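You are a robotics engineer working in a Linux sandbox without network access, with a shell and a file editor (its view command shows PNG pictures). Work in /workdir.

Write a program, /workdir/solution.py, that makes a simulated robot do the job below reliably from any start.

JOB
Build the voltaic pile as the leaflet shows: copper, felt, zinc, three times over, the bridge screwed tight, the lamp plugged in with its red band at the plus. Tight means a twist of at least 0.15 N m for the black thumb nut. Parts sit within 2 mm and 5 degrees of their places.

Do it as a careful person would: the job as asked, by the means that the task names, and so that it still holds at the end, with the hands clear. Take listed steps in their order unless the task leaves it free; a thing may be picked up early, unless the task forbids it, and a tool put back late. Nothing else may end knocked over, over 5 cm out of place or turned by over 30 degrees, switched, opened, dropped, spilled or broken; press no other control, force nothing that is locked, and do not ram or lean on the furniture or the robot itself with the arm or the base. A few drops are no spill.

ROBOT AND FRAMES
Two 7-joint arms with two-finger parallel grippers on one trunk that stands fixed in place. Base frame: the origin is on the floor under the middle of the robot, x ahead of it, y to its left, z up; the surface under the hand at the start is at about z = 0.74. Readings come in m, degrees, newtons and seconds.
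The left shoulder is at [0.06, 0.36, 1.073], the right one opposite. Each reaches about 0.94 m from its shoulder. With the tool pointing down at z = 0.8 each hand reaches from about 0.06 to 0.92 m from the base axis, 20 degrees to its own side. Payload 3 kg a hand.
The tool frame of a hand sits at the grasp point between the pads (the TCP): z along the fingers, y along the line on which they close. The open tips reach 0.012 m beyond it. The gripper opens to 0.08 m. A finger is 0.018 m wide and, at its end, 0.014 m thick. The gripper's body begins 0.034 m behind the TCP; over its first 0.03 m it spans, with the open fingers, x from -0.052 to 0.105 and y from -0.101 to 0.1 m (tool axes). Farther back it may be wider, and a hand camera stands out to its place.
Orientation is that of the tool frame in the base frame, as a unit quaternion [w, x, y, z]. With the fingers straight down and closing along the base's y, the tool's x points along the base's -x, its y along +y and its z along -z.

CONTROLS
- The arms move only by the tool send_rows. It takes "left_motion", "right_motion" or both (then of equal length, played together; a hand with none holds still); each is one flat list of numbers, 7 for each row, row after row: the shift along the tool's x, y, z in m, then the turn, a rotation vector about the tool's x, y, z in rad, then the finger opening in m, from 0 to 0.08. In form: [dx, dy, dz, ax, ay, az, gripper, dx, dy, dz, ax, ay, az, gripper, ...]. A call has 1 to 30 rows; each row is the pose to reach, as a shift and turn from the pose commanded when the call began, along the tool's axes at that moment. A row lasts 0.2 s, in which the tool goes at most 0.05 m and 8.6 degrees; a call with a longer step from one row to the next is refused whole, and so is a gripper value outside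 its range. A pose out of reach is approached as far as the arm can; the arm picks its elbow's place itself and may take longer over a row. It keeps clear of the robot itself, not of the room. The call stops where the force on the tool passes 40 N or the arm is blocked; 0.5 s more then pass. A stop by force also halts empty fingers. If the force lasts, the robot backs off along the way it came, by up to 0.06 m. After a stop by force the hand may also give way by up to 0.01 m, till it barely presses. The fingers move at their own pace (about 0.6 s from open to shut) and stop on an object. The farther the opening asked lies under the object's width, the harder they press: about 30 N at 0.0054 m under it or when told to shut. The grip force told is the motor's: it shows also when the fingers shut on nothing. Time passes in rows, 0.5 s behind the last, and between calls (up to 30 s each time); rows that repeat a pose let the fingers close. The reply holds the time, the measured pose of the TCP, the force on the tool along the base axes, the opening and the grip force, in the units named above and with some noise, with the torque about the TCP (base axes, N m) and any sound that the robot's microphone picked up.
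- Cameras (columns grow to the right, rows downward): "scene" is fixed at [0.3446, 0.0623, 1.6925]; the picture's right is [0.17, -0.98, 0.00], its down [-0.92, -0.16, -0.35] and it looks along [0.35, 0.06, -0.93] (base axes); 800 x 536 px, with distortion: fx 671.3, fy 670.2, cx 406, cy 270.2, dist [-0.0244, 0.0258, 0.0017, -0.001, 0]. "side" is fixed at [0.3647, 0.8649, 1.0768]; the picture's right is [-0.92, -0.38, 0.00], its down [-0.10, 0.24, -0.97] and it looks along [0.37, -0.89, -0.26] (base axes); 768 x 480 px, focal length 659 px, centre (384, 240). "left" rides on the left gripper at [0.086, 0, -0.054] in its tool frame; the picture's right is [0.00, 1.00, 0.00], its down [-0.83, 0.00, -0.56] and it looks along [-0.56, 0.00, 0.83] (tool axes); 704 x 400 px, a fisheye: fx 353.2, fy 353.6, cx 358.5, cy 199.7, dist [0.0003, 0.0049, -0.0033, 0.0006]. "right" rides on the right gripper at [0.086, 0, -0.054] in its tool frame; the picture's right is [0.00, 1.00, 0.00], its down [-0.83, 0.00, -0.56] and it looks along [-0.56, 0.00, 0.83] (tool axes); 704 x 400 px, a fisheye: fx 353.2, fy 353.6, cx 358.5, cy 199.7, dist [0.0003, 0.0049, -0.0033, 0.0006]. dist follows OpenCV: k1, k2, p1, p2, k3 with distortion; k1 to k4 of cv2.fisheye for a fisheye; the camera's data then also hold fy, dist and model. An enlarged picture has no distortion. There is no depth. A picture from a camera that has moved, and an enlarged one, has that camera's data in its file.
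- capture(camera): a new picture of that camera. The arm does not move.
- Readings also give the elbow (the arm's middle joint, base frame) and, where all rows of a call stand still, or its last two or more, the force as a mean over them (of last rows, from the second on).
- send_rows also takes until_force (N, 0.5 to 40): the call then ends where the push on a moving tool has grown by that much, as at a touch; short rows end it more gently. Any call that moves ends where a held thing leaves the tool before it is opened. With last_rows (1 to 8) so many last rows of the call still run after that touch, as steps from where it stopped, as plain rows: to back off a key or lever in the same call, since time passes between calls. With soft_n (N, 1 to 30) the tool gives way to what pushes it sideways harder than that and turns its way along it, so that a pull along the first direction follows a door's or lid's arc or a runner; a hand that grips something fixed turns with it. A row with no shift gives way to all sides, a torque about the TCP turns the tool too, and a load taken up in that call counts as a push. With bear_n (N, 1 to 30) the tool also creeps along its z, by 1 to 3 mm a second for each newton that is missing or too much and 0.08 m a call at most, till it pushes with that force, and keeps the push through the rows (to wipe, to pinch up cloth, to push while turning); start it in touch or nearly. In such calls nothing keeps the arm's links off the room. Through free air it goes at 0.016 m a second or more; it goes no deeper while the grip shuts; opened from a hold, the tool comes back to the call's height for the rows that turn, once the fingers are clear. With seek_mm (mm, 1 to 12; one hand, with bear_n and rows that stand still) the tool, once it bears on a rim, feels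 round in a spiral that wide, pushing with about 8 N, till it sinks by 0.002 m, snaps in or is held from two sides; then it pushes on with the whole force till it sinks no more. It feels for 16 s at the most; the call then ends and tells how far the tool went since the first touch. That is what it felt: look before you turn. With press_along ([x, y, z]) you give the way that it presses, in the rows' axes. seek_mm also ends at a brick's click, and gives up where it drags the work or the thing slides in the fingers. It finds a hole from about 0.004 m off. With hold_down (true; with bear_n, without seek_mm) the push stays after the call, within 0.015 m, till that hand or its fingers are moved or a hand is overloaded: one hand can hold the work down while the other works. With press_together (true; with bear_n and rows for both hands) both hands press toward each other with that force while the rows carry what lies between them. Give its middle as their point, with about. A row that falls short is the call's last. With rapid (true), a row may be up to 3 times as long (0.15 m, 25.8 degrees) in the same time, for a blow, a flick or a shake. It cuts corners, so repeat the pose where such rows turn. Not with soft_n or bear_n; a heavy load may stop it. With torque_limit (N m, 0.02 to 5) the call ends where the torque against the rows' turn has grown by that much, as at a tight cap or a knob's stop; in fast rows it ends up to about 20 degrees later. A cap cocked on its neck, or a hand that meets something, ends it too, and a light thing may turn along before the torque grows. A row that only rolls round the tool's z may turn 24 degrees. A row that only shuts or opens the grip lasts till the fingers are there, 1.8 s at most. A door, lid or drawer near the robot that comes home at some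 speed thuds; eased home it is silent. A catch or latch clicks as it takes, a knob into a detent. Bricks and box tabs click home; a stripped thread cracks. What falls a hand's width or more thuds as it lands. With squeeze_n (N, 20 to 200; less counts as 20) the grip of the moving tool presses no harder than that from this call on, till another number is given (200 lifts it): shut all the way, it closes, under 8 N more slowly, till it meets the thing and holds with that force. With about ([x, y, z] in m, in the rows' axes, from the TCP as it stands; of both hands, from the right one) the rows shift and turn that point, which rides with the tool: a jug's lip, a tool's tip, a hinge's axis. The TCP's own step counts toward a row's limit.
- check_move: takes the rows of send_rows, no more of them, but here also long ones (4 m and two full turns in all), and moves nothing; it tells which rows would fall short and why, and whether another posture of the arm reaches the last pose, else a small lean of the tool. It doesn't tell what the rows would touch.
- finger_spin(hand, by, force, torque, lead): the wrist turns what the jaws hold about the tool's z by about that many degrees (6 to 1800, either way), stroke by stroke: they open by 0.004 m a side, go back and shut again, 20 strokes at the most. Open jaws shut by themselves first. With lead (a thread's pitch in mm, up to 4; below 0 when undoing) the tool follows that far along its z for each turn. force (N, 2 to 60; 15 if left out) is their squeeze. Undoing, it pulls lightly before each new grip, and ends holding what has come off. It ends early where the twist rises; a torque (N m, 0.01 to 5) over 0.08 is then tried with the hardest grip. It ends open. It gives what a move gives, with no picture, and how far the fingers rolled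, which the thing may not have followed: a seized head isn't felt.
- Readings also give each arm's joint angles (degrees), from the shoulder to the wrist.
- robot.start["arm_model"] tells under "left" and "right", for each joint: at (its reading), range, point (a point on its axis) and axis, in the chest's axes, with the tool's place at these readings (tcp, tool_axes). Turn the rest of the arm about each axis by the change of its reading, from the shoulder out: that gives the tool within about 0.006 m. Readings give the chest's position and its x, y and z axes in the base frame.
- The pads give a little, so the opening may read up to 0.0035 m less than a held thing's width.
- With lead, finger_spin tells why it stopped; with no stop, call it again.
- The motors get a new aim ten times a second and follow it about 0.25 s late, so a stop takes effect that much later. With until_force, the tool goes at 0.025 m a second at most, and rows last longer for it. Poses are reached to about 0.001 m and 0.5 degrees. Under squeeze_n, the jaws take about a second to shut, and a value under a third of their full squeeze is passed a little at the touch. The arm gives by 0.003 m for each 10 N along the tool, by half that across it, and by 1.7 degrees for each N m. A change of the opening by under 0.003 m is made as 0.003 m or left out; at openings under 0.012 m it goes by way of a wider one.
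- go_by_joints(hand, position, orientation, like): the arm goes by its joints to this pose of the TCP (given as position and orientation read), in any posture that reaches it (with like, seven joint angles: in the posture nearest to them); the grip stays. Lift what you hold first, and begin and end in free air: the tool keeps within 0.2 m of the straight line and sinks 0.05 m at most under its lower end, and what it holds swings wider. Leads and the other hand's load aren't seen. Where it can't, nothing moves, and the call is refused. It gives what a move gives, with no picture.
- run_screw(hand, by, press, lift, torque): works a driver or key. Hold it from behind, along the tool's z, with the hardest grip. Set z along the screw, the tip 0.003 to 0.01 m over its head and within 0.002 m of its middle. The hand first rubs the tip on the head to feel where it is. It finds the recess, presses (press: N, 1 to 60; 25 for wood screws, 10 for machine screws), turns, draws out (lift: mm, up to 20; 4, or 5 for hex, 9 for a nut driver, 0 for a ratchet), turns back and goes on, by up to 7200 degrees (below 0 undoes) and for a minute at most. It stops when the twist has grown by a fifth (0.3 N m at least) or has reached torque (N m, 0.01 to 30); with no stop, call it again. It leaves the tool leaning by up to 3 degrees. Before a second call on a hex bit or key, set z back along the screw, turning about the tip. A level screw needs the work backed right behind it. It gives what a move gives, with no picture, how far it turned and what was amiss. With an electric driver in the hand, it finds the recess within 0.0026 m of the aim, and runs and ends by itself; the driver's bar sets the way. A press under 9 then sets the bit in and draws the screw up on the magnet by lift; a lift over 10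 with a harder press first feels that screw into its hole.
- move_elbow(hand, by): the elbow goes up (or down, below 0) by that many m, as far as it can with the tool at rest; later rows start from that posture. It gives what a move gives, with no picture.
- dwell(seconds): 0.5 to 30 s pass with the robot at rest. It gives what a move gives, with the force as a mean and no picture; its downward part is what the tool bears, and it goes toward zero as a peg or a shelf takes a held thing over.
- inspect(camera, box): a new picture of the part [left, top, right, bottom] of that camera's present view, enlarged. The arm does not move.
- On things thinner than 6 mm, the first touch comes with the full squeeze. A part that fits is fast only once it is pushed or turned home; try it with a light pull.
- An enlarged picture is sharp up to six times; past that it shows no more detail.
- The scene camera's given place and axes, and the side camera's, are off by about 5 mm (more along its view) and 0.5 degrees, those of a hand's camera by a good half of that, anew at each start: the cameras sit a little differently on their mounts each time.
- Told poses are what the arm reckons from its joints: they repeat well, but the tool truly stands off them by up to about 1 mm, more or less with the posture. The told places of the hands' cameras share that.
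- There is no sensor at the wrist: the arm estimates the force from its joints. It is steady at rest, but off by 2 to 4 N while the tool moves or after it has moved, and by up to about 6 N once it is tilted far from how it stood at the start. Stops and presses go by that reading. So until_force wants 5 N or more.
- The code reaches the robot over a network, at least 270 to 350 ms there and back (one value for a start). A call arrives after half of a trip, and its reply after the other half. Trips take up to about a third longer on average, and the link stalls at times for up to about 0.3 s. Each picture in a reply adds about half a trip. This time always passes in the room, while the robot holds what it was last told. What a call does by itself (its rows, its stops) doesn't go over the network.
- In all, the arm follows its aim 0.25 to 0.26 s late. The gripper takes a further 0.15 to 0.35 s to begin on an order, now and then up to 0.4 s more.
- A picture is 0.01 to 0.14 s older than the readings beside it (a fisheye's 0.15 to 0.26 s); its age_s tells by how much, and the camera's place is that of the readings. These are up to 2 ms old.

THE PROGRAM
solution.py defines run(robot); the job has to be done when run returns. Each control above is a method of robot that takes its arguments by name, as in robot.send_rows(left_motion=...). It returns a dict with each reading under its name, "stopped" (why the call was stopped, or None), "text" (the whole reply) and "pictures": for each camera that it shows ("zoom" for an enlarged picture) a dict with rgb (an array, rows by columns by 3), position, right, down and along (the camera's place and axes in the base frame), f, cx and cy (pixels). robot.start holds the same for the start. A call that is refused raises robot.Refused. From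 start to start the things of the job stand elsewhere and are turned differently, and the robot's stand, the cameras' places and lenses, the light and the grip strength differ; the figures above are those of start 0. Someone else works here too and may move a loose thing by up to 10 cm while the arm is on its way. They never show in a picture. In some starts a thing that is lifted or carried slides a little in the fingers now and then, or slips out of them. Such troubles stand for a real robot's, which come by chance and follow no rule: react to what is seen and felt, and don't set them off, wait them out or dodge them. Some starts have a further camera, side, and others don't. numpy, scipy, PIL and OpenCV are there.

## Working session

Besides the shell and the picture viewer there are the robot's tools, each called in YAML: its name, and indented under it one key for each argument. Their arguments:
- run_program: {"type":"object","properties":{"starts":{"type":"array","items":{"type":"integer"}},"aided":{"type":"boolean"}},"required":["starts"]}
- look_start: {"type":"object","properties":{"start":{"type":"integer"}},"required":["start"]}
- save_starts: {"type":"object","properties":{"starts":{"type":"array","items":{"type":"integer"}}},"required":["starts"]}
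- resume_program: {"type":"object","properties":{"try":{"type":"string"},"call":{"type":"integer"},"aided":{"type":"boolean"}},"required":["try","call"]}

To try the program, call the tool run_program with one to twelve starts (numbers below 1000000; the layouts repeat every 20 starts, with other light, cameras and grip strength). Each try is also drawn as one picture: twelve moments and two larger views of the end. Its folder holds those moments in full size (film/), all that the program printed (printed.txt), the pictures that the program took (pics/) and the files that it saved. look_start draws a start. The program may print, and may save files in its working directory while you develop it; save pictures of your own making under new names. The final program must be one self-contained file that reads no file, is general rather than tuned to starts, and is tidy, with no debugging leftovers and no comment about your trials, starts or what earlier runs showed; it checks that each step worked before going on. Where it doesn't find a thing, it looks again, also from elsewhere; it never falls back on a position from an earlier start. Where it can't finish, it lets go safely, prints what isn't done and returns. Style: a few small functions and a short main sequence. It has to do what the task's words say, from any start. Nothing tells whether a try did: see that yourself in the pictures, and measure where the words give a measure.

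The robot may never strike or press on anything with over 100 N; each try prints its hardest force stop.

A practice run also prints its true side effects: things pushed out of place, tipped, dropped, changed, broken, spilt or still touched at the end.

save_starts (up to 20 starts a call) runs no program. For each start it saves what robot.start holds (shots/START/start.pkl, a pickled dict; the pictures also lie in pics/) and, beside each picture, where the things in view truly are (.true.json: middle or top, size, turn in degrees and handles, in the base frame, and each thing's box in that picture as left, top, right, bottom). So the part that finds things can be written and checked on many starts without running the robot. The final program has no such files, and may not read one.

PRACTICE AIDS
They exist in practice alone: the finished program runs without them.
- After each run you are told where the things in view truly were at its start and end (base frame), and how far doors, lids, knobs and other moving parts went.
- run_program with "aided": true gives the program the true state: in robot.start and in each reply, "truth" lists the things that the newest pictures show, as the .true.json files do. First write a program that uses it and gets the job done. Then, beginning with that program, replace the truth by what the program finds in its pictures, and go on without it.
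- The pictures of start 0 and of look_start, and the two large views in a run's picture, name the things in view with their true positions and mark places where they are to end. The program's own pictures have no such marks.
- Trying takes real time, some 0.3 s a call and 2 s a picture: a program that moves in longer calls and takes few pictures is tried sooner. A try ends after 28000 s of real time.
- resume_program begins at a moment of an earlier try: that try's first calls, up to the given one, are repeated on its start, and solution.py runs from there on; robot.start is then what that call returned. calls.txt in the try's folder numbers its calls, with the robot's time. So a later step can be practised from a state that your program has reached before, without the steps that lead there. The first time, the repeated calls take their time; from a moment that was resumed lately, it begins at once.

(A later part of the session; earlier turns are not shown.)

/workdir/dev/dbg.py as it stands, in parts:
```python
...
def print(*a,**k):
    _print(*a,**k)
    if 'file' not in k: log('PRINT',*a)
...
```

```bash
cd /workdir; grep -n -A14 "==== step 2" runs/027_start0/log.txt | head -50 | cut -c1-200; echo; sed -n '/==== step 2/,/==== step 3/p' runs/027_start3/log.txt | cut -c1-200;  sed -n '/==== step 10/,$p' runs/027_start3/log.txt | cut -c1-260
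```

```text
65:[84 151s] ==== step 2 felt
66-[85 153s] L travel<pick_up [692.2  77.1 852.3] F [-0.6, -0.5, -0.7] o 53.0 0.1     E279
67-[86 156s] L travel<pick_up [668.5 388.4 852.2] F [-0.4, -2.8, 0.2] o 53.0 0.1     E383
68-[87 158s] L travel<pick_up [666.9 388.  828. ] F [0.8, -1.5, -0.3] o 53.0 0.0     E384
69-[88 158s]   fit pick_up felt [667.8 388.5 756.5] y2.1 t0.0 q0.95 p0.98 d [0.1 0.3 0.  0.  0.  0. ]
70-[89 162s] L close_on<pick_up [667.9 388.4 793.1] F [0.7, -2.6, 1.9] o 53.0 0.0 {'until_force': 15}    E386
71-[90 165s] L close_on<pick_up [668.8 388.6 767.3] F [-2.2, 0.0, 1.0] o 53.0 0.1 {'until_force': 8}    E387
72-[91 166s] L grip<close_on [668.8 388.6 767.3] F [-2.3, 0.2, 1.2] o 37.4 22.0  stopped in row 2 (left hand): the held thing left the tool; the commanded pose is now the measured one   E387
73-[92 168s] L grip<close_on [668.8 388.6 767.3] F [-2.3, 0.2, 1.1] o 52.4 0.1     E387
74-[92 168s] PRINT Step 2: the fingers didn't close well on the felt.
75:[92 168s] ==== step 2 felt
76-[93 170s] L travel<watch [668.6 388.3 854.6] F [0.4, -1.8, 0.5] o 52.4 0.1     E384
77-[94 174s] L travel<watch [703.4 390.4 954.8] F [-2.6, -0.8, -1.2] o 80.0 0.1     E367
78-[96 174s]   fit scan felt [667.9 388.6 756.5] y2.2 t0.0 q0.97 p0.99 d [-0.1 -0.   0.7  0.4  0.3  0. ]
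79-[97 174s]   fit scan copper [671.4 310.9 751.5] y-2.9 t0.0 q0.76 p1.00 d [-0.5  1.2  3.8  3.4  3.3  0. ]
80-[98 179s] L travel<pick_up [815.4 317.9 855.1] F [0.1, -2.3, -0.9] o 52.0 0.1     E359
81-[99 181s] L travel<pick_up [814.6 318.5 827.2] F [0.6, 0.0, -0.3] o 52.0 0.0     E358
82-[100 181s]   fit pick_up felt [814.8 319.4 756.4] y-0.8 t0.0 q0.94 p0.96 d [-0.2  0.9 -0.1  0.   0.   0. ]
83-[101 184s] L close_on<pick_up [814.5 319.2 793.1] F [-2.1, -1.0, 0.9] o 52.0 0.0 {'until_force': 15}    E358
84-[102 187s] L close_on<pick_up [814.5 319.5 767.4] F [-2.2, -0.8, 0.4] o 52.0 0.0 {'until_force': 8}    E357
85-[103 189s] L grip<close_on [814.5 319.5 767.3] F [-1.7, -0.1, 0.8] o 37.8 22.1  stopped in row 2 (left hand): the held thing left the tool; the commanded pose is now the measured one   E357
86-[104 191s] L grip<close_on [814.5 319.5 767.3] F [-1.7, -0.2, 0.7] o 52.4 0.0     E357
87-[104 191s] PRINT Step 2: the fingers didn't close well on the felt.
88:[104 191s] ==== step 2 felt
89-[105 193s] L travel<watch [814.3 319.1 853.4] F [-1.9, -1.2, -0.6] o 52.4 0.2     E358
90-[106 196s] L travel<watch [808.7 319.3 957.7] F [-0.2, -1.9, 1.1] o 80.0 0.0     E344
91-[108 196s]   fit scan felt [814.4 318.4 756.5] y-13.3 t0.0 q0.94 p0.99 d [-0.3  0.1  1.   0.3  0.5 -0. ]
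92-[109 200s] L travel<pick_up [667.6 387.8 853. ] F [-0.6, -1.0, 0.8] o 52.0 0.0     E372
93-[110 202s] L travel<pick_up [667.9 389.2 828.2] F [-1.2, -1.6, 0.4] o 52.0 0.1     E373
94-[111 202s]   fit pick_up felt [668.1 388.8 756.5] y2.2 t0.0 q0.95 p0.98 d [ 0.2  0.1 -0.   0.   0.   0. ]
95-[112 206s] L close_on<pick_up [668.5 388.2 793. ] F [0.0, -0.6, 0.1] o 52.0 0.1 {'until_force': 15}    E374
96-[113 208s] L close_on<pick_up [668.2 389.6 767. ] F [-0.3, -1.2, 0.7] o 52.0 0.0 {'until_force': 8}    E375
97-[114 210s] L grip<close_on [668.2 389.2 767. ] F [-0.4, -2.0, 0.4] o 37.1 21.0  stopped in row 2 (left hand): the held thing left the tool; the commanded pose is now the measured one   E375
98-[115 211s] L grip<close_on [668.2 389.4 767. ] F [-0.2, -1.2, 0.4] o 52.4 0.0     E375
99-[115 211s] PRINT Step 2: the fingers didn't close well on the felt.
100:[115 211s] ==== step 2 felt
101-[116 213s] L travel<watch [668.1 389.4 854.7] F [0.1, -2.2, -1.1] o 52.4 0.1     E373
102-[117 216s] L travel<watch [703.9 390.1 953.7] F [-0.2, 0.4, 0.2] o 80.0 0.1     E368
103-[119 216s]   fit scan felt [668.1 389.1 756.5] y8.2 t0.0 q0.95 p1.00 d [ 0.  -0.1  0.1 -0.7 -0.1 -0. ]
104-[120 220s] L travel<pick_up [814.5 319.  855.6] F [-0.4, -0.9, -1.6] o 52.0 0.1     E347
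105-[121 222s] L travel<pick_up [814.1 317.9 827.9] F [0.6, -2.8, -1.4] o 52.0 0.1     E348
106-[122 222s]   fit pick_up felt [814.5 318.3 756.5] y-13.2 t0.0 q0.95 p0.98 d [ 0.2 -0.1 -0.   0.   0.   0. ]
107-[123 225s] L close_on<pick_up [814.5 318.3 792. ] F [0.0, -1.2, 0.3] o 52.0 0.1 {'until_force': 15}    E347
108-[124 228s] L close_on<pick_up [814.9 318.6 767.8] F [-0.4, -1.0, -0.9] o 52.0 0.0 {'until_force': 8}    E346
109-[125 230s] L grip<close_on [814.9 318.5 767.8] F [-0.5, -1.0, -0.9] o 37.1 20.4  stopped in row 2 (left hand): the held thing left the tool; the commanded pose is now the measured one   E346
110-[126 231s] L grip<close_on [814.9 318.5 767.7] F [-0.4, -1.0, -0.8] o 52.2 0.1     E346
111-[126 231s] PRINT Step 2: the fingers didn't close well on the felt.
112:[126 231s] ==== step 2 felt
113-[127 233s] L travel<watch [814.9 318.8 853.8] F [-0.6, -1.3, -0.4] o 52.2 0.0     E348
114-[128 235s] L travel<watch [808.1 318.3 957.4] F [-1.1, -1.2, -0.8] o 80.0 0.0     E343

[80 143s] ==== step 2 felt
[81 146s] L travel<pick_up [637.2  24.5 853.2] F [-0.3, 0.4, -0.8] o 52.9 0.2     E266
[82 149s] L travel<pick_up [751.  279.4 851.1] F [-0.5, 0.5, -1.3] o 52.9 0.1     E347
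[83 150s] L travel<pick_up [750.4 279.  827.7] F [-0.5, 1.3, -0.7] o 52.9 0.0     E346
[84 150s]   fit pick_up felt [749.6 279.4 756.4] y-5.4 t0.0 q0.94 p0.96 d [-0.4  0.  -0.1  0.   0.   0. ]
[85 154s] L close_on<pick_up [749.6 279.6 793.2] F [0.1, 0.0, -0.4] o 52.9 0.1 {'until_force': 15}    E346
[86 157s] L close_on<pick_up [749.6 279.9 767.3] F [-0.5, -0.4, -0.9] o 52.9 0.0 {'until_force': 8}    E345
[87 158s] L grip<close_on [749.6 279.9 767.4] F [-0.5, -0.4, -0.9] o 41.4 4.8     E345
[88 161s] L close_on<pick_up [748.9 279.3 787.2] F [-0.2, 0.3, -0.9] o 41.4 4.6     E346
[88 161s] STOP felt seat [637.4  24.4 820.2] y-79.4 t179.7
[89 163s] L travel<hover [749.5 278.9 852.5] F [-0.7, -0.4, -1.5] o 41.4 4.9     E348
[90 167s] L travel<hover [637.2  24.4 867.5] F [-0.2, 0.4, -1.3] o 41.4 4.6     E270
[91 167s]   fit check_load felt [637.7  21.3 854.6] y-34.3 t2.9 q0.73 p0.95 d [ 0.4 -2.8 -1.9 -2.7  1.7 -0.2]
[91 167s]   fit check_load felt [637.7  22.6 855.4] y-34.1 t0.3 q0.49 p0.96 d [ 0.   1.3  0.8 -0.   0.  -0. ]
[92 167s]   fit check_stand stand [657.9  82.7 760.1] y70.7 t0.0 q1.00 p0.66 d [ 0.   0.1  0.1 -0.   0.   0. ]
[93 170s] L approach<slip_on [636.8  26.7 845.8] F [-0.2, -0.4, -1.2] o 41.4 4.0 {'until_force': 12}    E265
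[94 172s] L approach<slip_on [637.4  25.6 833.7] F [-1.0, 0.6, -0.5] o 41.4 3.9 {'until_force': 12}    E263
[95 177s] L thread<slip_on [637.5  25.4 788.9] F [0.8, -0.3, -1.0] o 41.4 4.7 {'until_force': 10}    E256
[96 178s] L grip<let_go [637.5  25.4 788.8] F [0.4, -0.3, -0.9] o 51.5 0.1     E256
[97 180s] L is_seated<install [637.2  26.  833. ] F [0.2, -0.6, -1.5] o 51.5 0.1     E264
[98 180s]   fit is_seated felt [636.9  24.9 768.5] y70.7 t0.6 q0.72 p0.90 d [-0.5  0.7  0.1 -0.6 -0.1 -0. ]
[98 180s] ==== step 3 zinc
[233 450s] ==== step 10 bridge
[234 454s] L travel<park [380.3 440.4 999.9] F [-0.3, -1.1, -1.1] o 52.6 0.1     E328
[235 458s] R travel<pick_up [ 747.5 -182.4  859. ] F [0.4, -0.5, 0.1] o 30.2 0.0     E-278
[236 460s] R travel<pick_up [ 747.8 -182.1  826.2] F [-0.1, 0.3, 1.6] o 30.2 0.1     E-275
[237 460s]   fit pick_up bridge [ 747.7 -186.1  756.4] y4.0 t0.0 q0.85 p1.00 d [-0.3 -1.8  2.3 11.7  1.6  0.6]
[238 462s] R travel<pick_up [ 748.3 -182.6  856.5] F [-0.5, -0.1, 0.5] o 30.2 0.0     E-278
[239 464s] R travel<pick_up [ 748.3 -186.1  857.6] F [0.5, -0.4, 0.9] o 30.2 0.1     E-306
[240 466s] R travel<pick_up [ 747.2 -185.9  825.4] F [0.1, -0.5, 1.0] o 30.2 0.1     E-303
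[241 466s]   fit pick_up bridge [ 747.9 -186.   756.4] y4.0 t0.0 q0.94 p1.00 d [ 0.2  0.1  0.  -0.   0.   0. ]
[242 469s] R close_on<pick_up [ 748.  -185.7  790.8] F [-0.5, -1.2, 1.0] o 30.2 0.1 {'until_force': 15}    E-301
[243 472s] R close_on<pick_up [ 748.3 -186.   765.9] F [0.4, -0.4, 1.5] o 30.2 0.0 {'until_force': 8}    E-299
[244 474s] R grip<close_on [ 748.3 -185.9  766. ] F [0.4, -0.1, 1.6] o 21.2 29.0     E-299
[245 476s] R close_on<pick_up [ 747.9 -186.3  785.5] F [0.3, 0.4, -1.2] o 21.2 29.1     E-301
[245 476s] STOP bridge seat [649.8  59.4 819.8] y70.8 t180.0
[246 479s] R travel<hover [ 747.5 -186.2  851.6] F [0.4, -0.7, 0.3] o 21.2 28.9     E-305
[247 482s] R travel<hover [649.6  59.7 866.6] F [0.2, -0.9, 0.1] o 21.2 29.2     E-235
[248 482s]   fit check_load bridge [649.6  60.8 856.4] y70.9 t0.2 q0.90 p0.99 d [ 0.1  1.5 -0.7  0.1 -0.1  0. ]
[248 482s]   fit check_load bridge [649.5  60.6 856.5] y70.8 t0.1 q0.90 p0.99 d [-0.  -0.1  0.1  0.  -0.   0. ]
[249 482s]   fit check_stand stand [657.8  83.4 760. ] y70.7 t0.0 q0.68 p0.57 d [-0.2  0.8 -0.  -0.   0.  -0.1]
[250 486s] R approach<slip_on [650.   58.2 844.4] F [0.8, -1.1, 0.3] o 21.2 29.4 {'until_force': 12}    E-233
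[251 488s] R approach<slip_on [649.7  58.8 832.3] F [0.8, -0.6, 0.3] o 21.2 29.4 {'until_force': 12}    E-231
[252 490s] R thread<slip_on [649.9  59.3 816.5] F [-0.9, -1.0, 0.7] o 21.2 29.2 {'until_force': 10}    E-229
[253 492s] R grip<let_go [649.9  59.4 816.6] F [-0.9, -1.0, 1.4] o 31.3 0.2     E-229
[254 494s] R is_seated<install [649.5  59.2 871. ] F [0.7, -0.9, 0.1] o 31.3 0.1     E-236
[255 494s]   fit is_seated bridge [649.8  61.7 805.3] y70.9 t0.7 q0.82 p1.00 d [ 0.3  1.9 -1.2 -0.6  0.2  0.2]
[255 494s] ==== step 11 nut
[256 498s] R travel<pick_up [ 647.3 -253.5  851.2] F [1.2, -0.5, 1.1] o 31.3 0.0     E-357
[257 499s] R travel<pick_up [ 648.2 -253.8  823.2] F [-0.6, -0.9, 1.5] o 31.3 0.0     E-356
[258 499s]   fit pick_up nut [ 648.2 -252.8  748. ] y0.3 t0.0 q0.93 p0.73 d [ 0.   0.7 -0.  -0.   0.  -0. ]
[259 503s] R close_on<pick_up [ 648.6 -252.9  787.3] F [0.4, -0.2, 1.5] o 31.3 0.1 {'until_force': 15}    E-355
[260 506s] R close_on<pick_up [ 647.9 -252.5  762.6] F [0.4, -1.8, 1.5] o 31.3 0.0 {'until_force': 8}    E-353
[261 507s] R grip<close_on [ 647.9 -252.5  762.5] F [0.3, -1.9, 1.8] o 24.5 29.1     E-353
[262 510s] R close_on<pick_up [ 648.  -252.   782.8] F [0.3, -0.5, 0.9] o 24.5 29.0     E-355
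[262 510s] STOP nut seat [637.3  25.1 825.7] y85.4 t179.8
[263 512s] R travel<hover [ 647.6 -252.3  854.1] F [0.8, 0.0, 0.0] o 24.5 28.8     E-357
[264 515s] R travel<hover [636.6  25.3 871.9] F [-0.4, -0.8, 2.8] o 24.5 29.0     E-261
[265 515s]   fit check_load nut [636.1  25.  858.1] y26.0 t0.3 q0.94 p0.82 d [-0.5 -0.2  0.7 -0.4  0.2 -0. ]
[265 515s]   fit check_load nut [636.2  25.3 857.9] y26.0 t0.1 q0.93 p0.82 d [ 0.1  0.3 -0.2 -0.   0.   0. ]
[266 515s]   fit check_stand stand [657.6  83.7 759.9] y70.7 t0.0 q0.66 p0.65 d [-0.1  0.3 -0.1  0.  -0.   0. ]
[267 519s] R approach<screw_on [637.4  25.1 847.7] F [0.2, -0.7, -0.1] o 24.5 28.7 {'until_force': 12}    E-257
[268 521s] R approach<screw_on [637.7  24.9 836. ] F [1.3, 0.5, 1.6] o 24.5 29.0 {'until_force': 12}    E-256
[269 523s] R screw_on<install [637.9  25.2 831.5] F [1.6, -0.2, 1.4] o 24.5 28.7 {'until_force': 6} stopped in row 5 (right hand): the force on the tool changed by as much as was asked; the commanded pose now l   E-255
[270 586s] R screw_on<install [637.8  24.6 828.8] F [1.8, 0.7, 1.0] o 38.5 0.2 {'by': 1800, 'force': 15, 'torque': 0.25, 'lead': 1.25}   1070.0 E-179
[271 647s] R screw_on<install [637.7  23.9 826.2] F [0.0, 0.2, 1.1] o 38.9 0.1 {'by': 1800, 'force': 15, 'torque': 0.25, 'lead': 1.25}   900.0 E-176
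[272 695s] R screw_on<install [637.5  23.5 825.2] F [0.5, -0.5, 0.9] o 38.5 0.0 {'by': 1800, 'force': 15, 'torque': 0.25, 'lead': 1.25} the twist at the wrist rose to the torque asked for  252.0 E-246
[273 714s] R screw_on<install [638.1  24.4 825.3] F [0.8, -0.2, 0.4] o 38.5 0.1 {'by': 1800, 'force': 15, 'torque': 0.25, 'lead': 1.25} the twist at the wrist rose to the torque asked for  76.0 E-237
[274 716s] R is_seated<install [637.8  24.4 874.5] F [-1.4, -1.5, -0.5] o 38.5 0.2     E-244
[275 716s]   fit is_seated nut [637.1  24.6 810.9] y70.7 t0.1 q0.88 p0.85 d [-0.  -0.5  0.4 -0.1  0.1 -0. ]
[275 716s] ==== step 12 nut
[276 720s] R travel<pick_up [ 766.5 -238.8  851. ] F [-0.7, -0.8, 0.6] o 32.4 0.0     E-333
[277 721s] R travel<pick_up [ 766.3 -238.7  823. ] F [-0.4, -0.5, 0.5] o 32.4 0.1     E-332
[278 721s]   fit pick_up nut [ 766.7 -238.7  748. ] y-1.5 t0.0 q0.90 p0.79 d [ 0.4  0.2 -0.   0.   0.   0. ]
[279 725s] R close_on<pick_up [ 766.9 -238.8  787.9] F [0.1, -0.3, 1.1] o 32.4 0.1 {'until_force': 15}    E-331
[280 728s] R close_on<pick_up [ 766.8 -238.7  762.9] F [0.6, 0.5, 1.0] o 32.4 0.1 {'until_force': 8}    E-330
[281 729s] R grip<close_on [ 766.8 -238.7  762.8] F [0.9, 0.7, 1.0] o 24.8 28.4     E-330
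[282 732s] R close_on<pick_up [ 767.  -239.   782.6] F [0.3, -0.6, -0.1] o 24.8 29.4     E-330
[282 732s] STOP nut seat [661.7  95.  826. ] y85.8 t179.8
[283 734s] R travel<hover [ 766.3 -238.5  854.7] F [0.5, -0.8, 0.3] o 24.8 29.3     E-333
[284 738s] R travel<hover [663.1  95.1 871. ] F [0.5, -0.4, 0.4] o 24.8 29.3     E-212
[285 738s]   fit check_load nut [662.2  95.6 857.1] y40.6 t1.6 q0.94 p0.86 d [-0.8  0.5  0.9 -0.4  1.4 -0. ]
[285 738s]   fit check_load nut [662.6  95.8 857. ] y40.6 t0.2 q0.81 p0.88 d [ 0.3  0.2 -0.1 -0.   0.   0. ]
[286 738s]   fit check_stand stand [657.7  83.7 760.1] y70.7 t0.0 q0.86 p0.60 d [ 0.   0.   0.1  0.   0.  -0. ]
[287 742s] R approach<screw_on [662.1  94.3 849. ] F [0.6, 0.1, 0.1] o 24.8 28.6 {'until_force': 12}    E-211
[288 744s] R approach<screw_on [661.3  94.6 835.5] F [0.5, -0.5, 1.4] o 24.8 28.8 {'until_force': 12}    E-209
[289 745s] R screw_on<install [662.2  94.4 832.7] F [1.5, 0.3, 2.4] o 24.8 28.9 {'until_force': 6} stopped in row 4 (right hand): the force on the tool changed by as much as was asked; the commanded pose now l   E-208
[290 808s] R screw_on<install [661.7  93.4 830.1] F [-0.2, 0.0, 0.6] o 38.9 0.0 {'by': 1800, 'force': 15, 'torque': 0.25, 'lead': 1.25}   1060.0 E-159
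[291 870s] R screw_on<install [661.5  94.5 827.5] F [0.5, -1.3, 1.7] o 38.9 0.0 {'by': 1800, 'force': 15, 'torque': 0.25, 'lead': 1.25}   900.0 E-158
[292 906s] R screw_on<install [661.6  93.7 827.1] F [0.9, -0.9, 0.2] o 38.5 0.1 {'by': 1800, 'force': 15, 'torque': 0.25, 'lead': 1.25} the twist at the wrist rose to the torque asked for  184.0 E-210
[293 968s] R screw_on<install [661.9  94.2 826.5] F [1.1, -1.6, 0.9] o 38.9 0.2 {'by': 1800, 'force': 15, 'torque': 0.25, 'lead': 1.25}   580.0 E-188
[294 1003s] R screw_on<install [662.   93.3 825.8] F [0.9, -0.4, 1.9] o 38.5 0.0 {'by': 1800, 'force': 15, 'torque': 0.25, 'lead': 1.25} the twist at the wrist rose to the torque asked for  92.0 E-216
[295 1018s] R screw_on<install [662.7  92.7 826.2] F [0.8, -1.0, 0.9] o 38.9 0.0 {'by': 1800, 'force': 15, 'torque': 0.25, 'lead': 1.25} the twist at the wrist rose to the torque asked for  32.0 E-221
[296 1020s] R is_seated<install [662.3  93.3 874.8] F [0.9, -0.3, 0.6] o 38.9 0.1     E-226
[297 1020s]   fit is_seated nut [661.   95.  811.2] y70.7 t0.3 q0.97 p0.07 d [-0.6 -0.   0.7 -0.  -0.3  0. ]
[298 1024s] R travel<watch [668.4 106.2 909.9] F [-0.7, -1.3, 0.4] o 79.9 0.1     E-201
[299 1024s]   fit check_stand stand [657.   83.4 760. ] y70.6 t0.0 q0.92 p0.63 d [-0.6 -0.3  0.   0.   0.  -0.1]
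[300 1024s]   fit is_seated nut [661.   94.5 811.7] y70.6 t0.1 q0.95 p0.01 d [-0.  -0.2  1.2 -0.1 -0.1 -0. ]
[300 1024s] PRINT UNSEATED nut
[300 1024s] ==== step 13 plug
[301 1029s] R travel<pick_up [ 527.6 -208.1  855. ] F [1.2, -1.7, 1.1] o 43.9 0.1     E-288
[302 1031s] R travel<pick_up [ 529.3 -209.1  816.4] F [0.7, -3.0, 1.3] o 43.9 0.0     E-277
[303 1031s]   fit pick_up plug [ 537.2 -223.3  750.4] y-60.7 t90.0 q0.88 p0.98 d [ 0.1  0.2 -0.  -0.   0.   0.1]
[304 1034s] R close_on<pick_up [ 528.9 -208.9  782. ] F [0.8, -2.4, 1.9] o 43.9 0.2 {'until_force': 15}    E-267
[305 1037s] R close_on<pick_up [ 529.  -209.2  755.9] F [0.0, -2.6, 1.0] o 43.9 0.1 {'until_force': 8}    E-260
[306 1039s] R grip<close_on [ 529.  -209.2  756. ] F [0.0, -2.7, 1.1] o 35.6 28.8     E-260
[307 1042s] R close_on<pick_up [ 529.4 -208.8  775.8] F [1.9, -2.1, 1.1] o 35.6 28.7     E-265
[307 1042s] STOP plug holder [ 629.8 -201.9  784.8] y93.4 t129.9
[308 1044s] R travel<hover [ 528.9 -208.5  881.8] F [0.5, -1.4, 0.7] o 35.6 29.0     E-296
[309 1049s] R travel<hover [ 629.7 -202.9  882.1] F [0.7, 0.5, -1.1] o 35.6 28.7     E-415
[310 1051s] R travel<hover [ 629.8 -201.6  835.2] F [1.6, 0.9, -0.1] o 35.6 28.7     E-422
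[311 1051s]   fit check_load plug [ 628.9 -194.   818.1] y-86.4 t0.5 q0.92 p0.93 d [-0.6  1.4 -1.5 -0.4  0.   0.2]
[311 1051s]   fit check_load plug [ 628.9 -193.9  818.1] y-86.6 t0.1 q0.90 p0.93 d [ 0.  0. -0. -0.  0.  0.]
[312 1051s]   fit check_holder holder [ 630.  -198.1  765.6] y93.7 t0.0 q0.96 p0.00 d [ 0.6 -2.5  0.1 -0.   0.   0.4]
[313 1055s] R approach<stand_in_holder [ 631.  -205.5  812.2] F [2.2, -0.6, -0.8] o 35.6 28.8 {'until_force': 12}    E-426
[314 1057s] R approach<stand_in_holder [ 631.5 -205.1  799.4] F [1.6, -1.2, -0.8] o 35.6 28.8 {'until_force': 12}    E-428
[315 1059s] R thread<stand_in_holder [ 630.1 -206.3  785.8] F [1.2, -0.1, -1.2] o 35.6 29.3 {'until_force': 10}    E-430
[316 1061s] R grip<let_go [ 630.1 -206.2  785.8] F [1.2, -0.1, -1.1] o 45.4 0.0     E-430
[316 1061s] ==== step 13 plug
[317 1063s] R travel<park [ 631.  -206.3  880.8] F [0.4, 0.1, -0.6] o 45.4 0.1     E-418
[318 1064s] R lift_elbow<travel [ 630.7 -206.2  881.2] F [0.3, 0.3, -0.3] o 45.4 0.1 {'by': 0.3}    E-387
[319 1069s] R travel<park [ 380.  -380.8  999.9] F [1.7, -1.2, 0.4] o 45.4 0.1     E-263
[320 1074s] L travel<pick_up [ 629.3 -195.8  853.3] F [0.8, -0.4, -0.9] o 43.6 0.0     E180
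[321 1076s] L travel<pick_up [ 629.6 -196.6  848.7] F [0.4, -0.1, -0.7] o 43.6 0.0     E179
[322 1076s]   fit pick_up plug [ 631.2 -200.9  765.1] y-87.0 t0.0 q0.76 p0.91 d [ 1.2 -2.8 -0.5  0.  -0.  -0.7]
[323 1079s] L close_on<pick_up [ 631.1 -198.9  812.4] F [-0.1, -1.1, -0.9] o 43.6 0.0 {'until_force': 15}    E171
[324 1082s] L close_on<pick_up [ 631.4 -198.9  787.9] F [-0.6, -0.1, -1.8] o 43.6 0.1 {'until_force': 8}    E168
[325 1084s] L grip<close_on [ 631.4 -198.9  787.9] F [-0.6, -0.1, -1.7] o 35.3 28.9     E168
[326 1087s] L close_on<pick_up [ 631.  -198.8  807.3] F [-0.5, -1.2, -0.7] o 35.3 29.1     E171
[326 1087s] STOP plug seat [682.3 155.1 782.5] y70.4 t170.2
[327 1089s] L travel<hover [ 631.4 -198.8  877.6] F [0.5, -0.2, -1.5] o 35.3 29.0     E179
[328 1094s] L travel<hover [676.9 119.3 876.8] F [-1.3, -0.7, -1.4] o 35.3 29.2     E230
[329 1096s] L travel<hover [682.  155.  876.3] F [-0.7, -0.8, -2.2] o 35.3 28.8     E234
[330 1098s] L travel<hover [682.1 155.3 835. ] F [-0.6, -1.1, -0.9] o 35.3 29.2     E226
[331 1098s]   fit check_load plug [682.6 156.5 812.3] y70.5 t0.5 q0.88 p0.95 d [-0.3 -0.7  0.1 -0.5  0.1 -0.2]
[331 1098s]   fit check_load plug [682.6 156.7 812.3] y70.7 t0.1 q0.85 p0.95 d [ 0.   0.1 -0.  -0.  -0.  -0. ]
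[332 1098s]   fit check_stand stand [657.4  82.9 760.1] y70.7 t0.0 q0.85 p0.58 d [ 0.4 -0.5  0.1  0.  -0.   0.1]
[333 1101s] L approach<plug_in [682.8 155.3 811.8] F [-0.3, -0.7, -1.4] o 35.3 29.1 {'until_force': 12}    E222
[334 1103s] L approach<plug_in [682.5 155.3 799.9] F [0.5, -0.4, -1.2] o 35.3 29.3 {'until_force': 12}    E220
[335 1105s] L thread<plug_in [682.8 155.4 789.2] F [-0.4, -0.3, -3.5] o 35.3 28.9 {'until_force': 10} stopped in row 6 (left hand): the force on the tool changed by as much as was asked; the commanded pose now li   E218
[336 1108s] L press<plug_in [683.5 155.1 781.5] F [-13.8, 5.4, 27.2] o 35.3 28.6 {'bear_n': 28}  snap  E217
[337 1110s] L grip<let_go [683.5 155.2 781.7] F [-0.1, 0.2, -0.6] o 45.4 0.0     E217
[338 1112s] L is_seated<install [683.1 155.1 830.8] F [-0.6, -0.4, -1.4] o 45.4 0.0     E225
[339 1112s]   fit is_seated plug [683.7 156.4 759.7] y70.6 t0.3 q0.52 p0.65 d [ 0.5 -0.2 -0.3 -0.   0.3 -0.1]
[340 1115s] L travel<park [683.2 155.1 854.3] F [-0.7, -0.1, -1.7] o 45.4 0.1     E230
[341 1119s] L travel<park [ 380.7  440.1 1000.5] F [-0.2, -1.5, -1.4] o 45.4 0.0     E437
[341 1119s] PRINT The pile is built.
[341 1119s] cpu 21.703913295
```

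View /workdir/runs/027_start3/film.png

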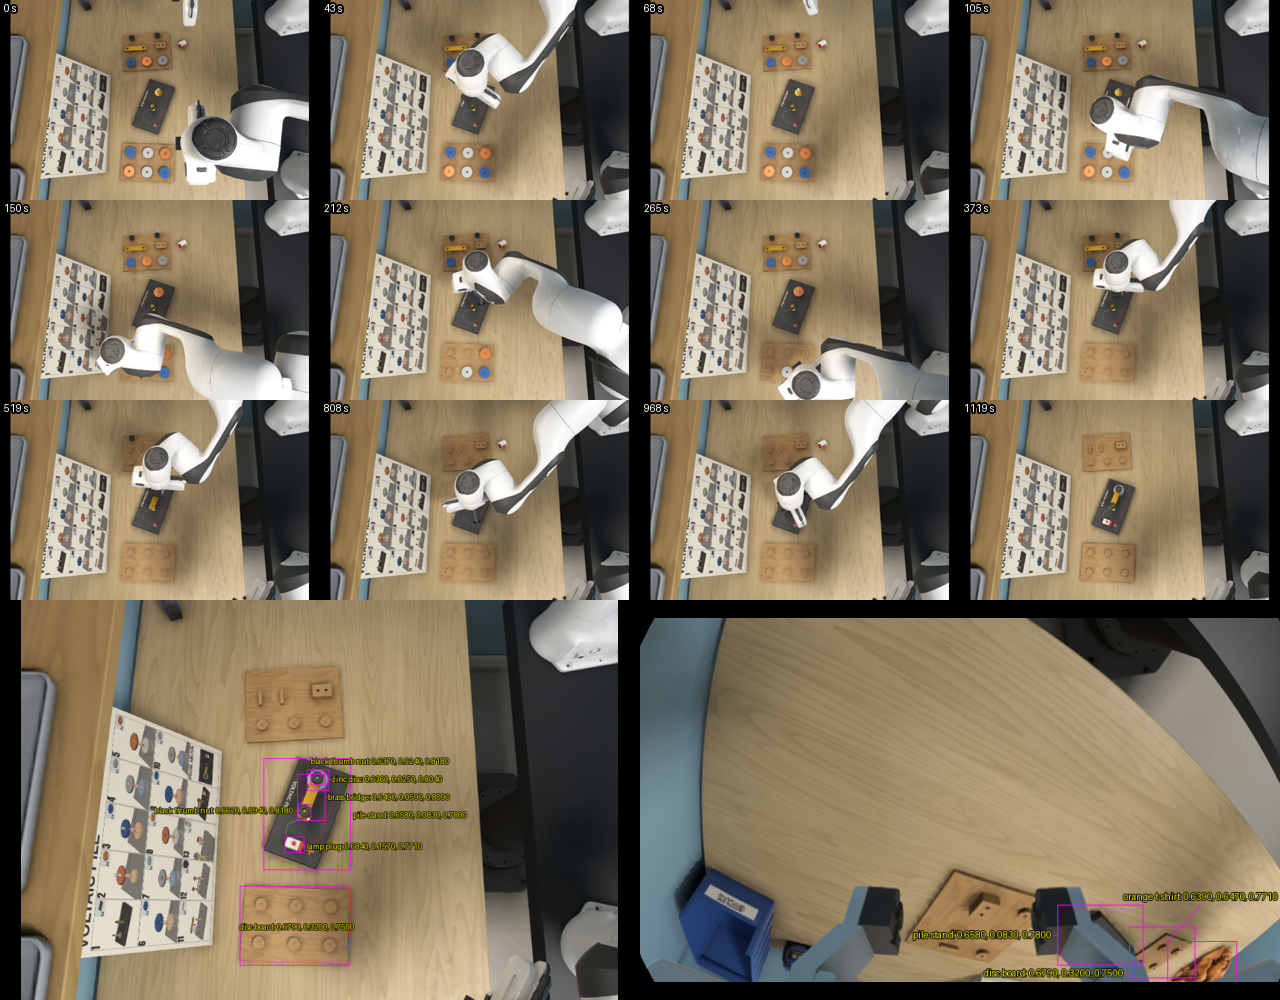

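```bash
cd /workdir/dev; grep "grip<close_on" ../runs/027_start3/log.txt | cut -c1-150; cat > ../solution.py <<'E'
def run(robot):
    def g(o,n=2,**k):
        r=robot.send_rows(left_motion=[0,0,0,0,0,0,o/1000]*n,**k)
        print(o,n,k,'->',round(r['left_opening']*1e3,1),r['left_grasp_force'],r['stopped'])
    for o in (43,42.5,42,41.5,41,40.5,40):
        g(o); g(o,5); g(52)
    for o in (42,40):
        g(45); g(o); g(o,5); g(52)
    g(40,1); g(40,5); g(52)
    g(0); g(41); g(41,5); g(52)
    g(0); g(42); g(42,5); g(52)
E
python3 tools.py 027_start3 is_seated 4 380
```

```text
[69 121s] L grip<close_on [751.9 355.2 767.4] F [-0.6, -0.2, -0.3] o 42.8 28.6     E373
[87 158s] L grip<close_on [749.6 279.9 767.4] F [-0.5, -0.4, -0.9] o 41.4 4.8     E345
[107 198s] L grip<close_on [677.5 281.3 767.4] F [-0.2, 0.3, -0.8] o 42.8 29.0     E346
[127 237s] L grip<close_on [606.3 282.9 767.2] F [0.2, 1.1, 0.3] o 42.8 28.0     E350
[145 274s] L grip<close_on [607.7 359.3 768.1] F [-0.2, -1.4, -1.1] o 41.4 4.9     E375
[165 315s] L grip<close_on [679.4 356.8 766. ] F [0.2, -0.1, -0.8] o 42.8 28.7     E377
[185 357s] R grip<close_on [ 693.3 -121.4  766.2] F [0.3, -0.5, 1.0] o 42.8 28.5     E-261
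[202 389s] R grip<close_on [ 764.8 -116.8  766.5] F [0.2, -0.8, 0.9] o 41.4 4.4     E-258
[222 430s] L grip<close_on [ 622.  -127.5  765.9] F [-0.2, -0.8, -1.2] o 42.8 28.9     E188
[244 474s] R grip<close_on [ 748.3 -185.9  766. ] F [0.4, -0.1, 1.6] o 21.2 29.0     E-299
[261 507s] R grip<close_on [ 647.9 -252.5  762.5] F [0.3, -1.9, 1.8] o 24.5 29.1     E-353
[281 729s] R grip<close_on [ 766.8 -238.7  762.8] F [0.9, 0.7, 1.0] o 24.8 28.4     E-330
[306 1039s] R grip<close_on [ 529.  -209.2  756. ] F [0.0, -2.7, 1.1] o 35.6 28.8     E-260
[325 1084s] L grip<close_on [ 631.4 -198.9  787.9] F [-0.6, -0.1, -1.7] o 35.3 28.9     E168
```

resume_program:
  try: "027_start0"
  call: 90

```text
start 0: the program ran to its end; ended at 236 s after 40 calls; force stops 0; side effects: none; picture: runs/028_start0/film.png
truly, at the start (base frame, m): pile stand middle [0.664, 0.131, 0.78], turned 117.0 degrees; copper disc middle [0.812, 0.395, 0.759], turned -87.0 degrees; felt disc middle [0.669, 0.388, 0.76], turned -87.0 degrees; zinc disc middle [0.663, -0.072, 0.759], turned -90.0 degrees; copper disc middle [0.672, 0.312, 0.759], turned -87.0 degrees; felt disc middle [0.807, -0.072, 0.76], turned -90.0 degrees; zinc disc middle [0.744, 0.316, 0.759], turned -87.0 degrees; copper disc middle [0.735, -0.072, 0.759], turned -90.0 degrees; felt disc middle [0.816, 0.319, 0.76], turned -87.0 degrees; zinc disc middle [0.74, 0.392, 0.759], turned -87.0 degrees; brass bridge middle [0.785, -0.14, 0.759], turned 0.0 degrees; black thumb nut middle [0.778, -0.191, 0.755], turned 160.0 degrees; black thumb nut middle [0.695, -0.187, 0.755], turned -34.0 degrees; lamp plug middle [0.599, -0.166, 0.75], turned 176.0 degrees; fittings board middle [0.735, -0.125, 0.753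], turned -90.0 degrees; disc board middle [0.742, 0.354, 0.75], turned -87.0 degrees
truly, at the end (base frame, m): pile stand middle [0.664, 0.131, 0.78], turned 117.0 degrees; copper disc middle [0.692, 0.076, 0.767], turned -115.0 degrees; felt disc middle [0.669, 0.389, 0.76], turned -86.0 degrees; zinc disc middle [0.663, -0.072, 0.759], turned -90.0 degrees; copper disc middle [0.672, 0.312, 0.759], turned -87.0 degrees; felt disc middle [0.807, -0.072, 0.76], turned -90.0 degrees; zinc disc middle [0.744, 0.316, 0.759], turned -87.0 degrees; copper disc middle [0.735, -0.072, 0.759], turned -90.0 degrees; felt disc middle [0.816, 0.319, 0.76], turned -87.0 degrees; zinc disc middle [0.741, 0.392, 0.759], turned -87.0 degrees; brass bridge middle [0.785, -0.14, 0.759], turned 0.0 degrees; black thumb nut middle [0.778, -0.191, 0.755], turned 160.0 degrees; black thumb nut middle [0.695, -0.187, 0.755], turned -34.0 degrees; lamp plug middle [0.599, -0.166, 0.75], turned 176.0 degrees; disc board middle [0.742, 0.354, 0.75], turned -87.0 degrees; orange t-shirt middle [0.689, 0.697, 0.771], its own corners (two of the hem, then the upper outer ends) [[0.721, 0.708, 0.749], [0.695, 0.715, 0.741], [0.631, 0.783, 0.741], [0.716, 0.597, 0.742]], the middle of its top edge [0.645, 0.68, 0.742], 21% lying open
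43 2 {} -> 41.9 3.2 None
43 5 {} -> 41.9 3.0 None
52 2 {} -> 51.8 0.0 None
42.5 2 {} -> 38.3 16.4 stopped in row 2 (left hand): the held thing left the tool; the commanded pose is now the measured one
42.5 5 {} -> 43.0 1.0 None
52 2 {} -> 51.5 0.1 None
42 2 {} -> 42.4 2.3 None
42 5 {} -> 42.4 2.2 None
52 2 {} -> 52.4 0.3 None
41.5 2 {} -> 41.8 3.7 None
41.5 5 {} -> 41.8 4.0 None
52 2 {} -> 51.8 0.1 None
41 2 {} -> 37.8 18.9 stopped in row 2 (left hand): the held thing left the tool; the commanded pose is now the measured one
41 5 {} -> 41.9 3.7 None
52 2 {} -> 52.0 0.1 None
40.5 2 {} -> 37.6 19.7 stopped in row 2 (left hand): the held thing left the tool; the commanded pose is now the measured one
40.5 5 {} -> 41.3 4.7 None
52 2 {} -> 52.3 0.1 None
40 2 {} -> 37.4 21.6 stopped in row 2 (left hand): the held thing left the tool; the commanded pose is now the measured one
40 5 {} -> 37.4 22.1 None
52 2 {} -> 52.4 0.0 None
45 2 {} -> 45.4 0.0 None
42 2 {} -> 38.2 17.5 stopped in row 2 (left hand): the held thing left the tool; the commanded pose is now the measured one
42 5 {} -> 38.2 17.6 None
52 2 {} -> 51.8 0.1 None
45 2 {} -> 44.8 0.2 None
40 2 {} -> 37.4 21.1 stopped in row 2 (left hand): the held thing left the tool; the commanded pose is now the measured one
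40 5 {} -> 37.4 21.1 None
52 2 {} -> 52.4 0.0 None
40 1 {} -> 37.4 21.3 stopped in row 1 (left hand): the held thing left the tool; the commanded pose is now the measured one
40 5 {} -> 37.4 20.7 None
52 2 {} -> 52.4 0.0 None
0 2 {} -> 37.0 29.2 None
41 2 {} -> 42.1 2.3 None
41 5 {} -> 41.8 5.1 None
52 2 {} -> 51.7 0.1 None
0 2 {} -> 36.8 25.4 None
42 2 {} -> 42.6 2.7 None
42 5 {} -> 42.5 2.4 None
52 2 {} -> 51.5 0.0 None
```

View /workdir/v/a.png

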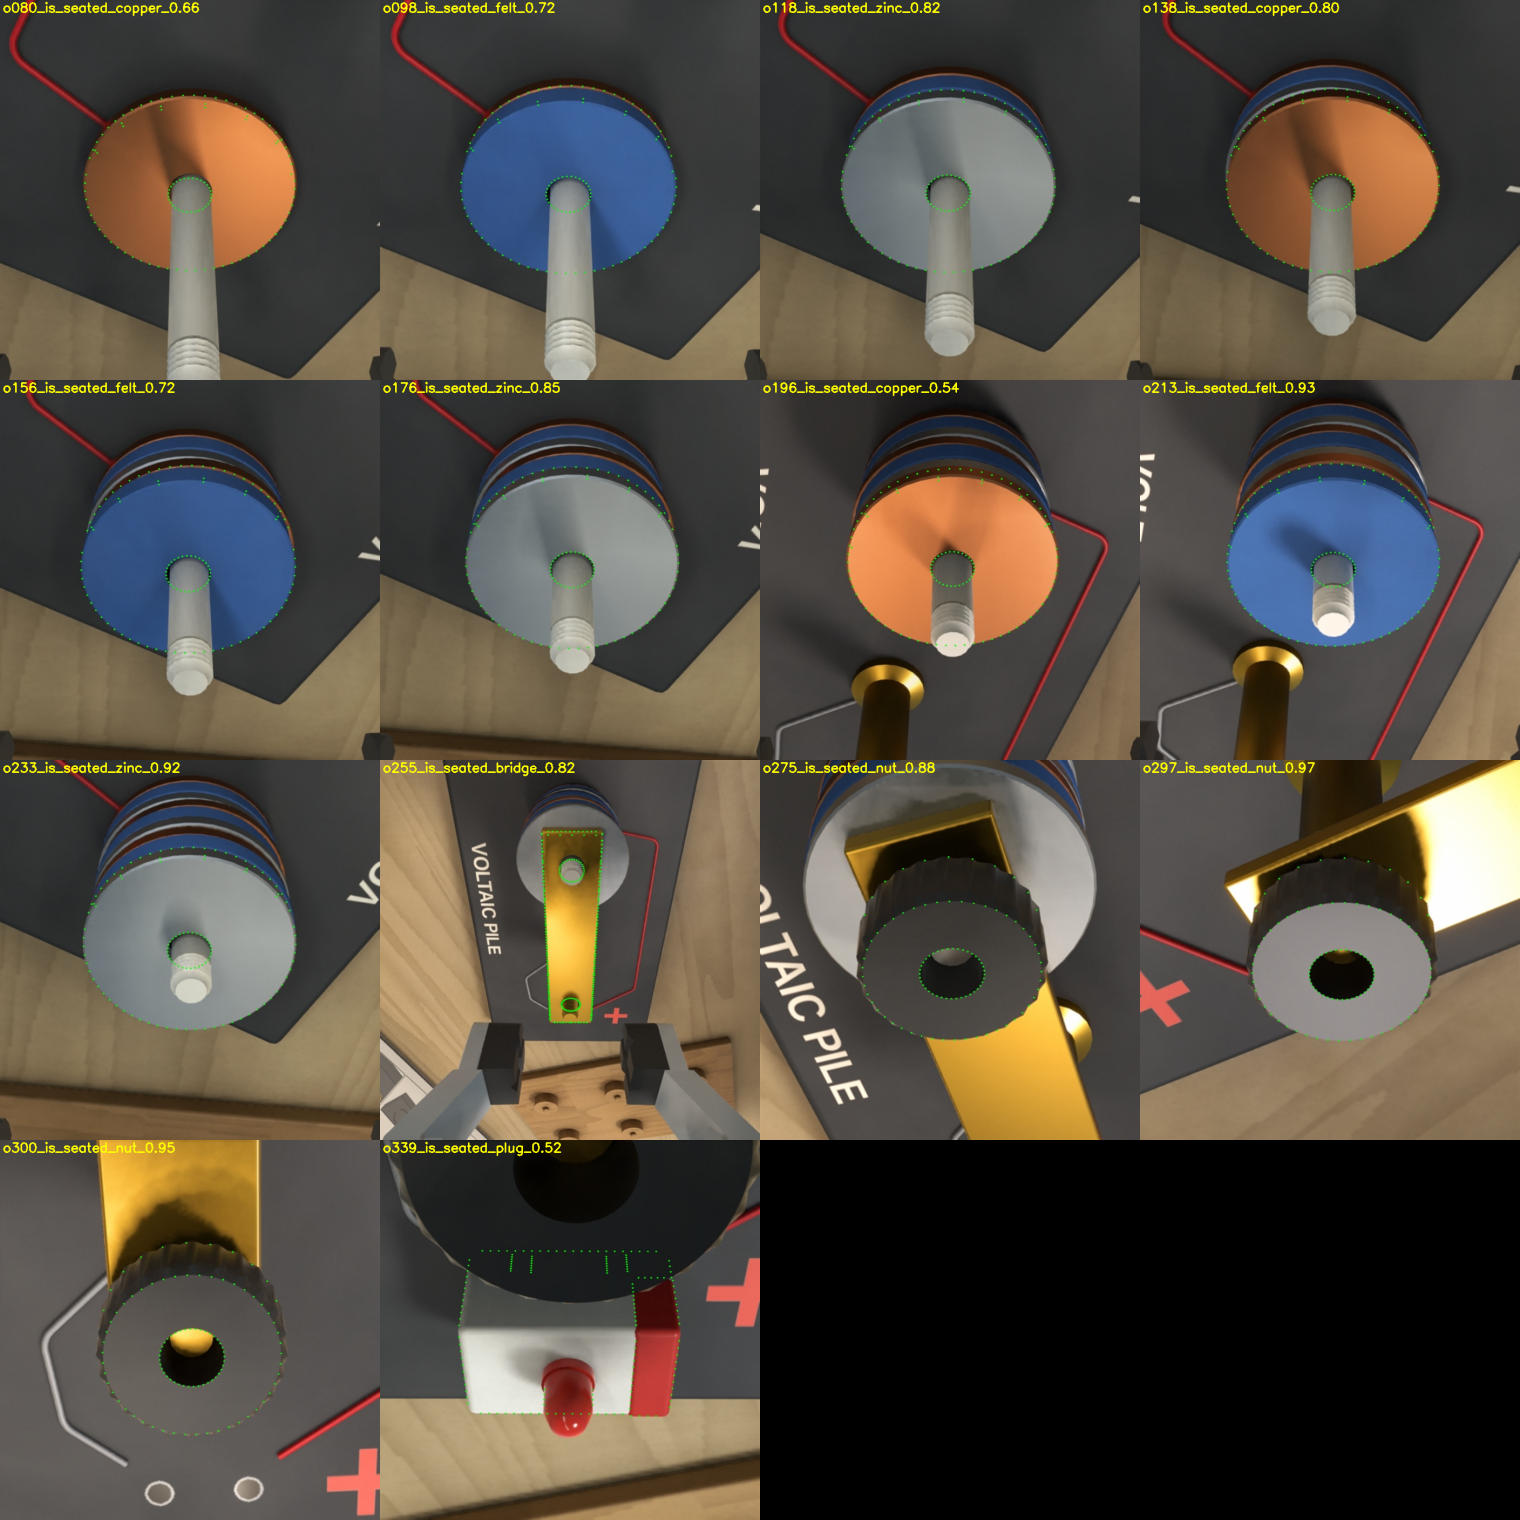

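```bash
cd /workdir/dev; python3 tools.py 027_start3 check_load_felt 3 500; grep "check_load felt" ../runs/027_start3/log.txt | cut -c1-150
```

```text
[91 167s]   fit check_load felt [637.7  21.3 854.6] y-34.3 t2.9 q0.73 p0.95 d [ 0.4 -2.8 -1.9 -2.7  1.7 -0.2]
[91 167s]   fit check_load felt [637.7  22.6 855.4] y-34.1 t0.3 q0.49 p0.96 d [ 0.   1.3  0.8 -0.   0.  -0. ]
[149 283s]   fit check_load felt [639.2  21.5 854.3] y-34.5 t3.4 q0.75 p0.95 d [ 0.3 -2.9 -1.8 -2.8  1.7 -0.2]
[149 283s]   fit check_load felt [639.1  23.  855.3] y-34.3 t0.2 q0.52 p0.96 d [-0.   1.5  1.  -0.   0.  -0. ]
[206 396s]   fit check_load felt [637.5  29.7 854.7] y26.4 t3.8 q0.65 p0.96 d [-0.2  4.4 -2.5  3.5  1.5  0.6]
[206 396s]   fit check_load felt [637.6  27.2 856.5] y25.8 t0.4 q0.47 p0.95 d [ 0.1 -2.4  1.7  0.   0.  -0. ]
```

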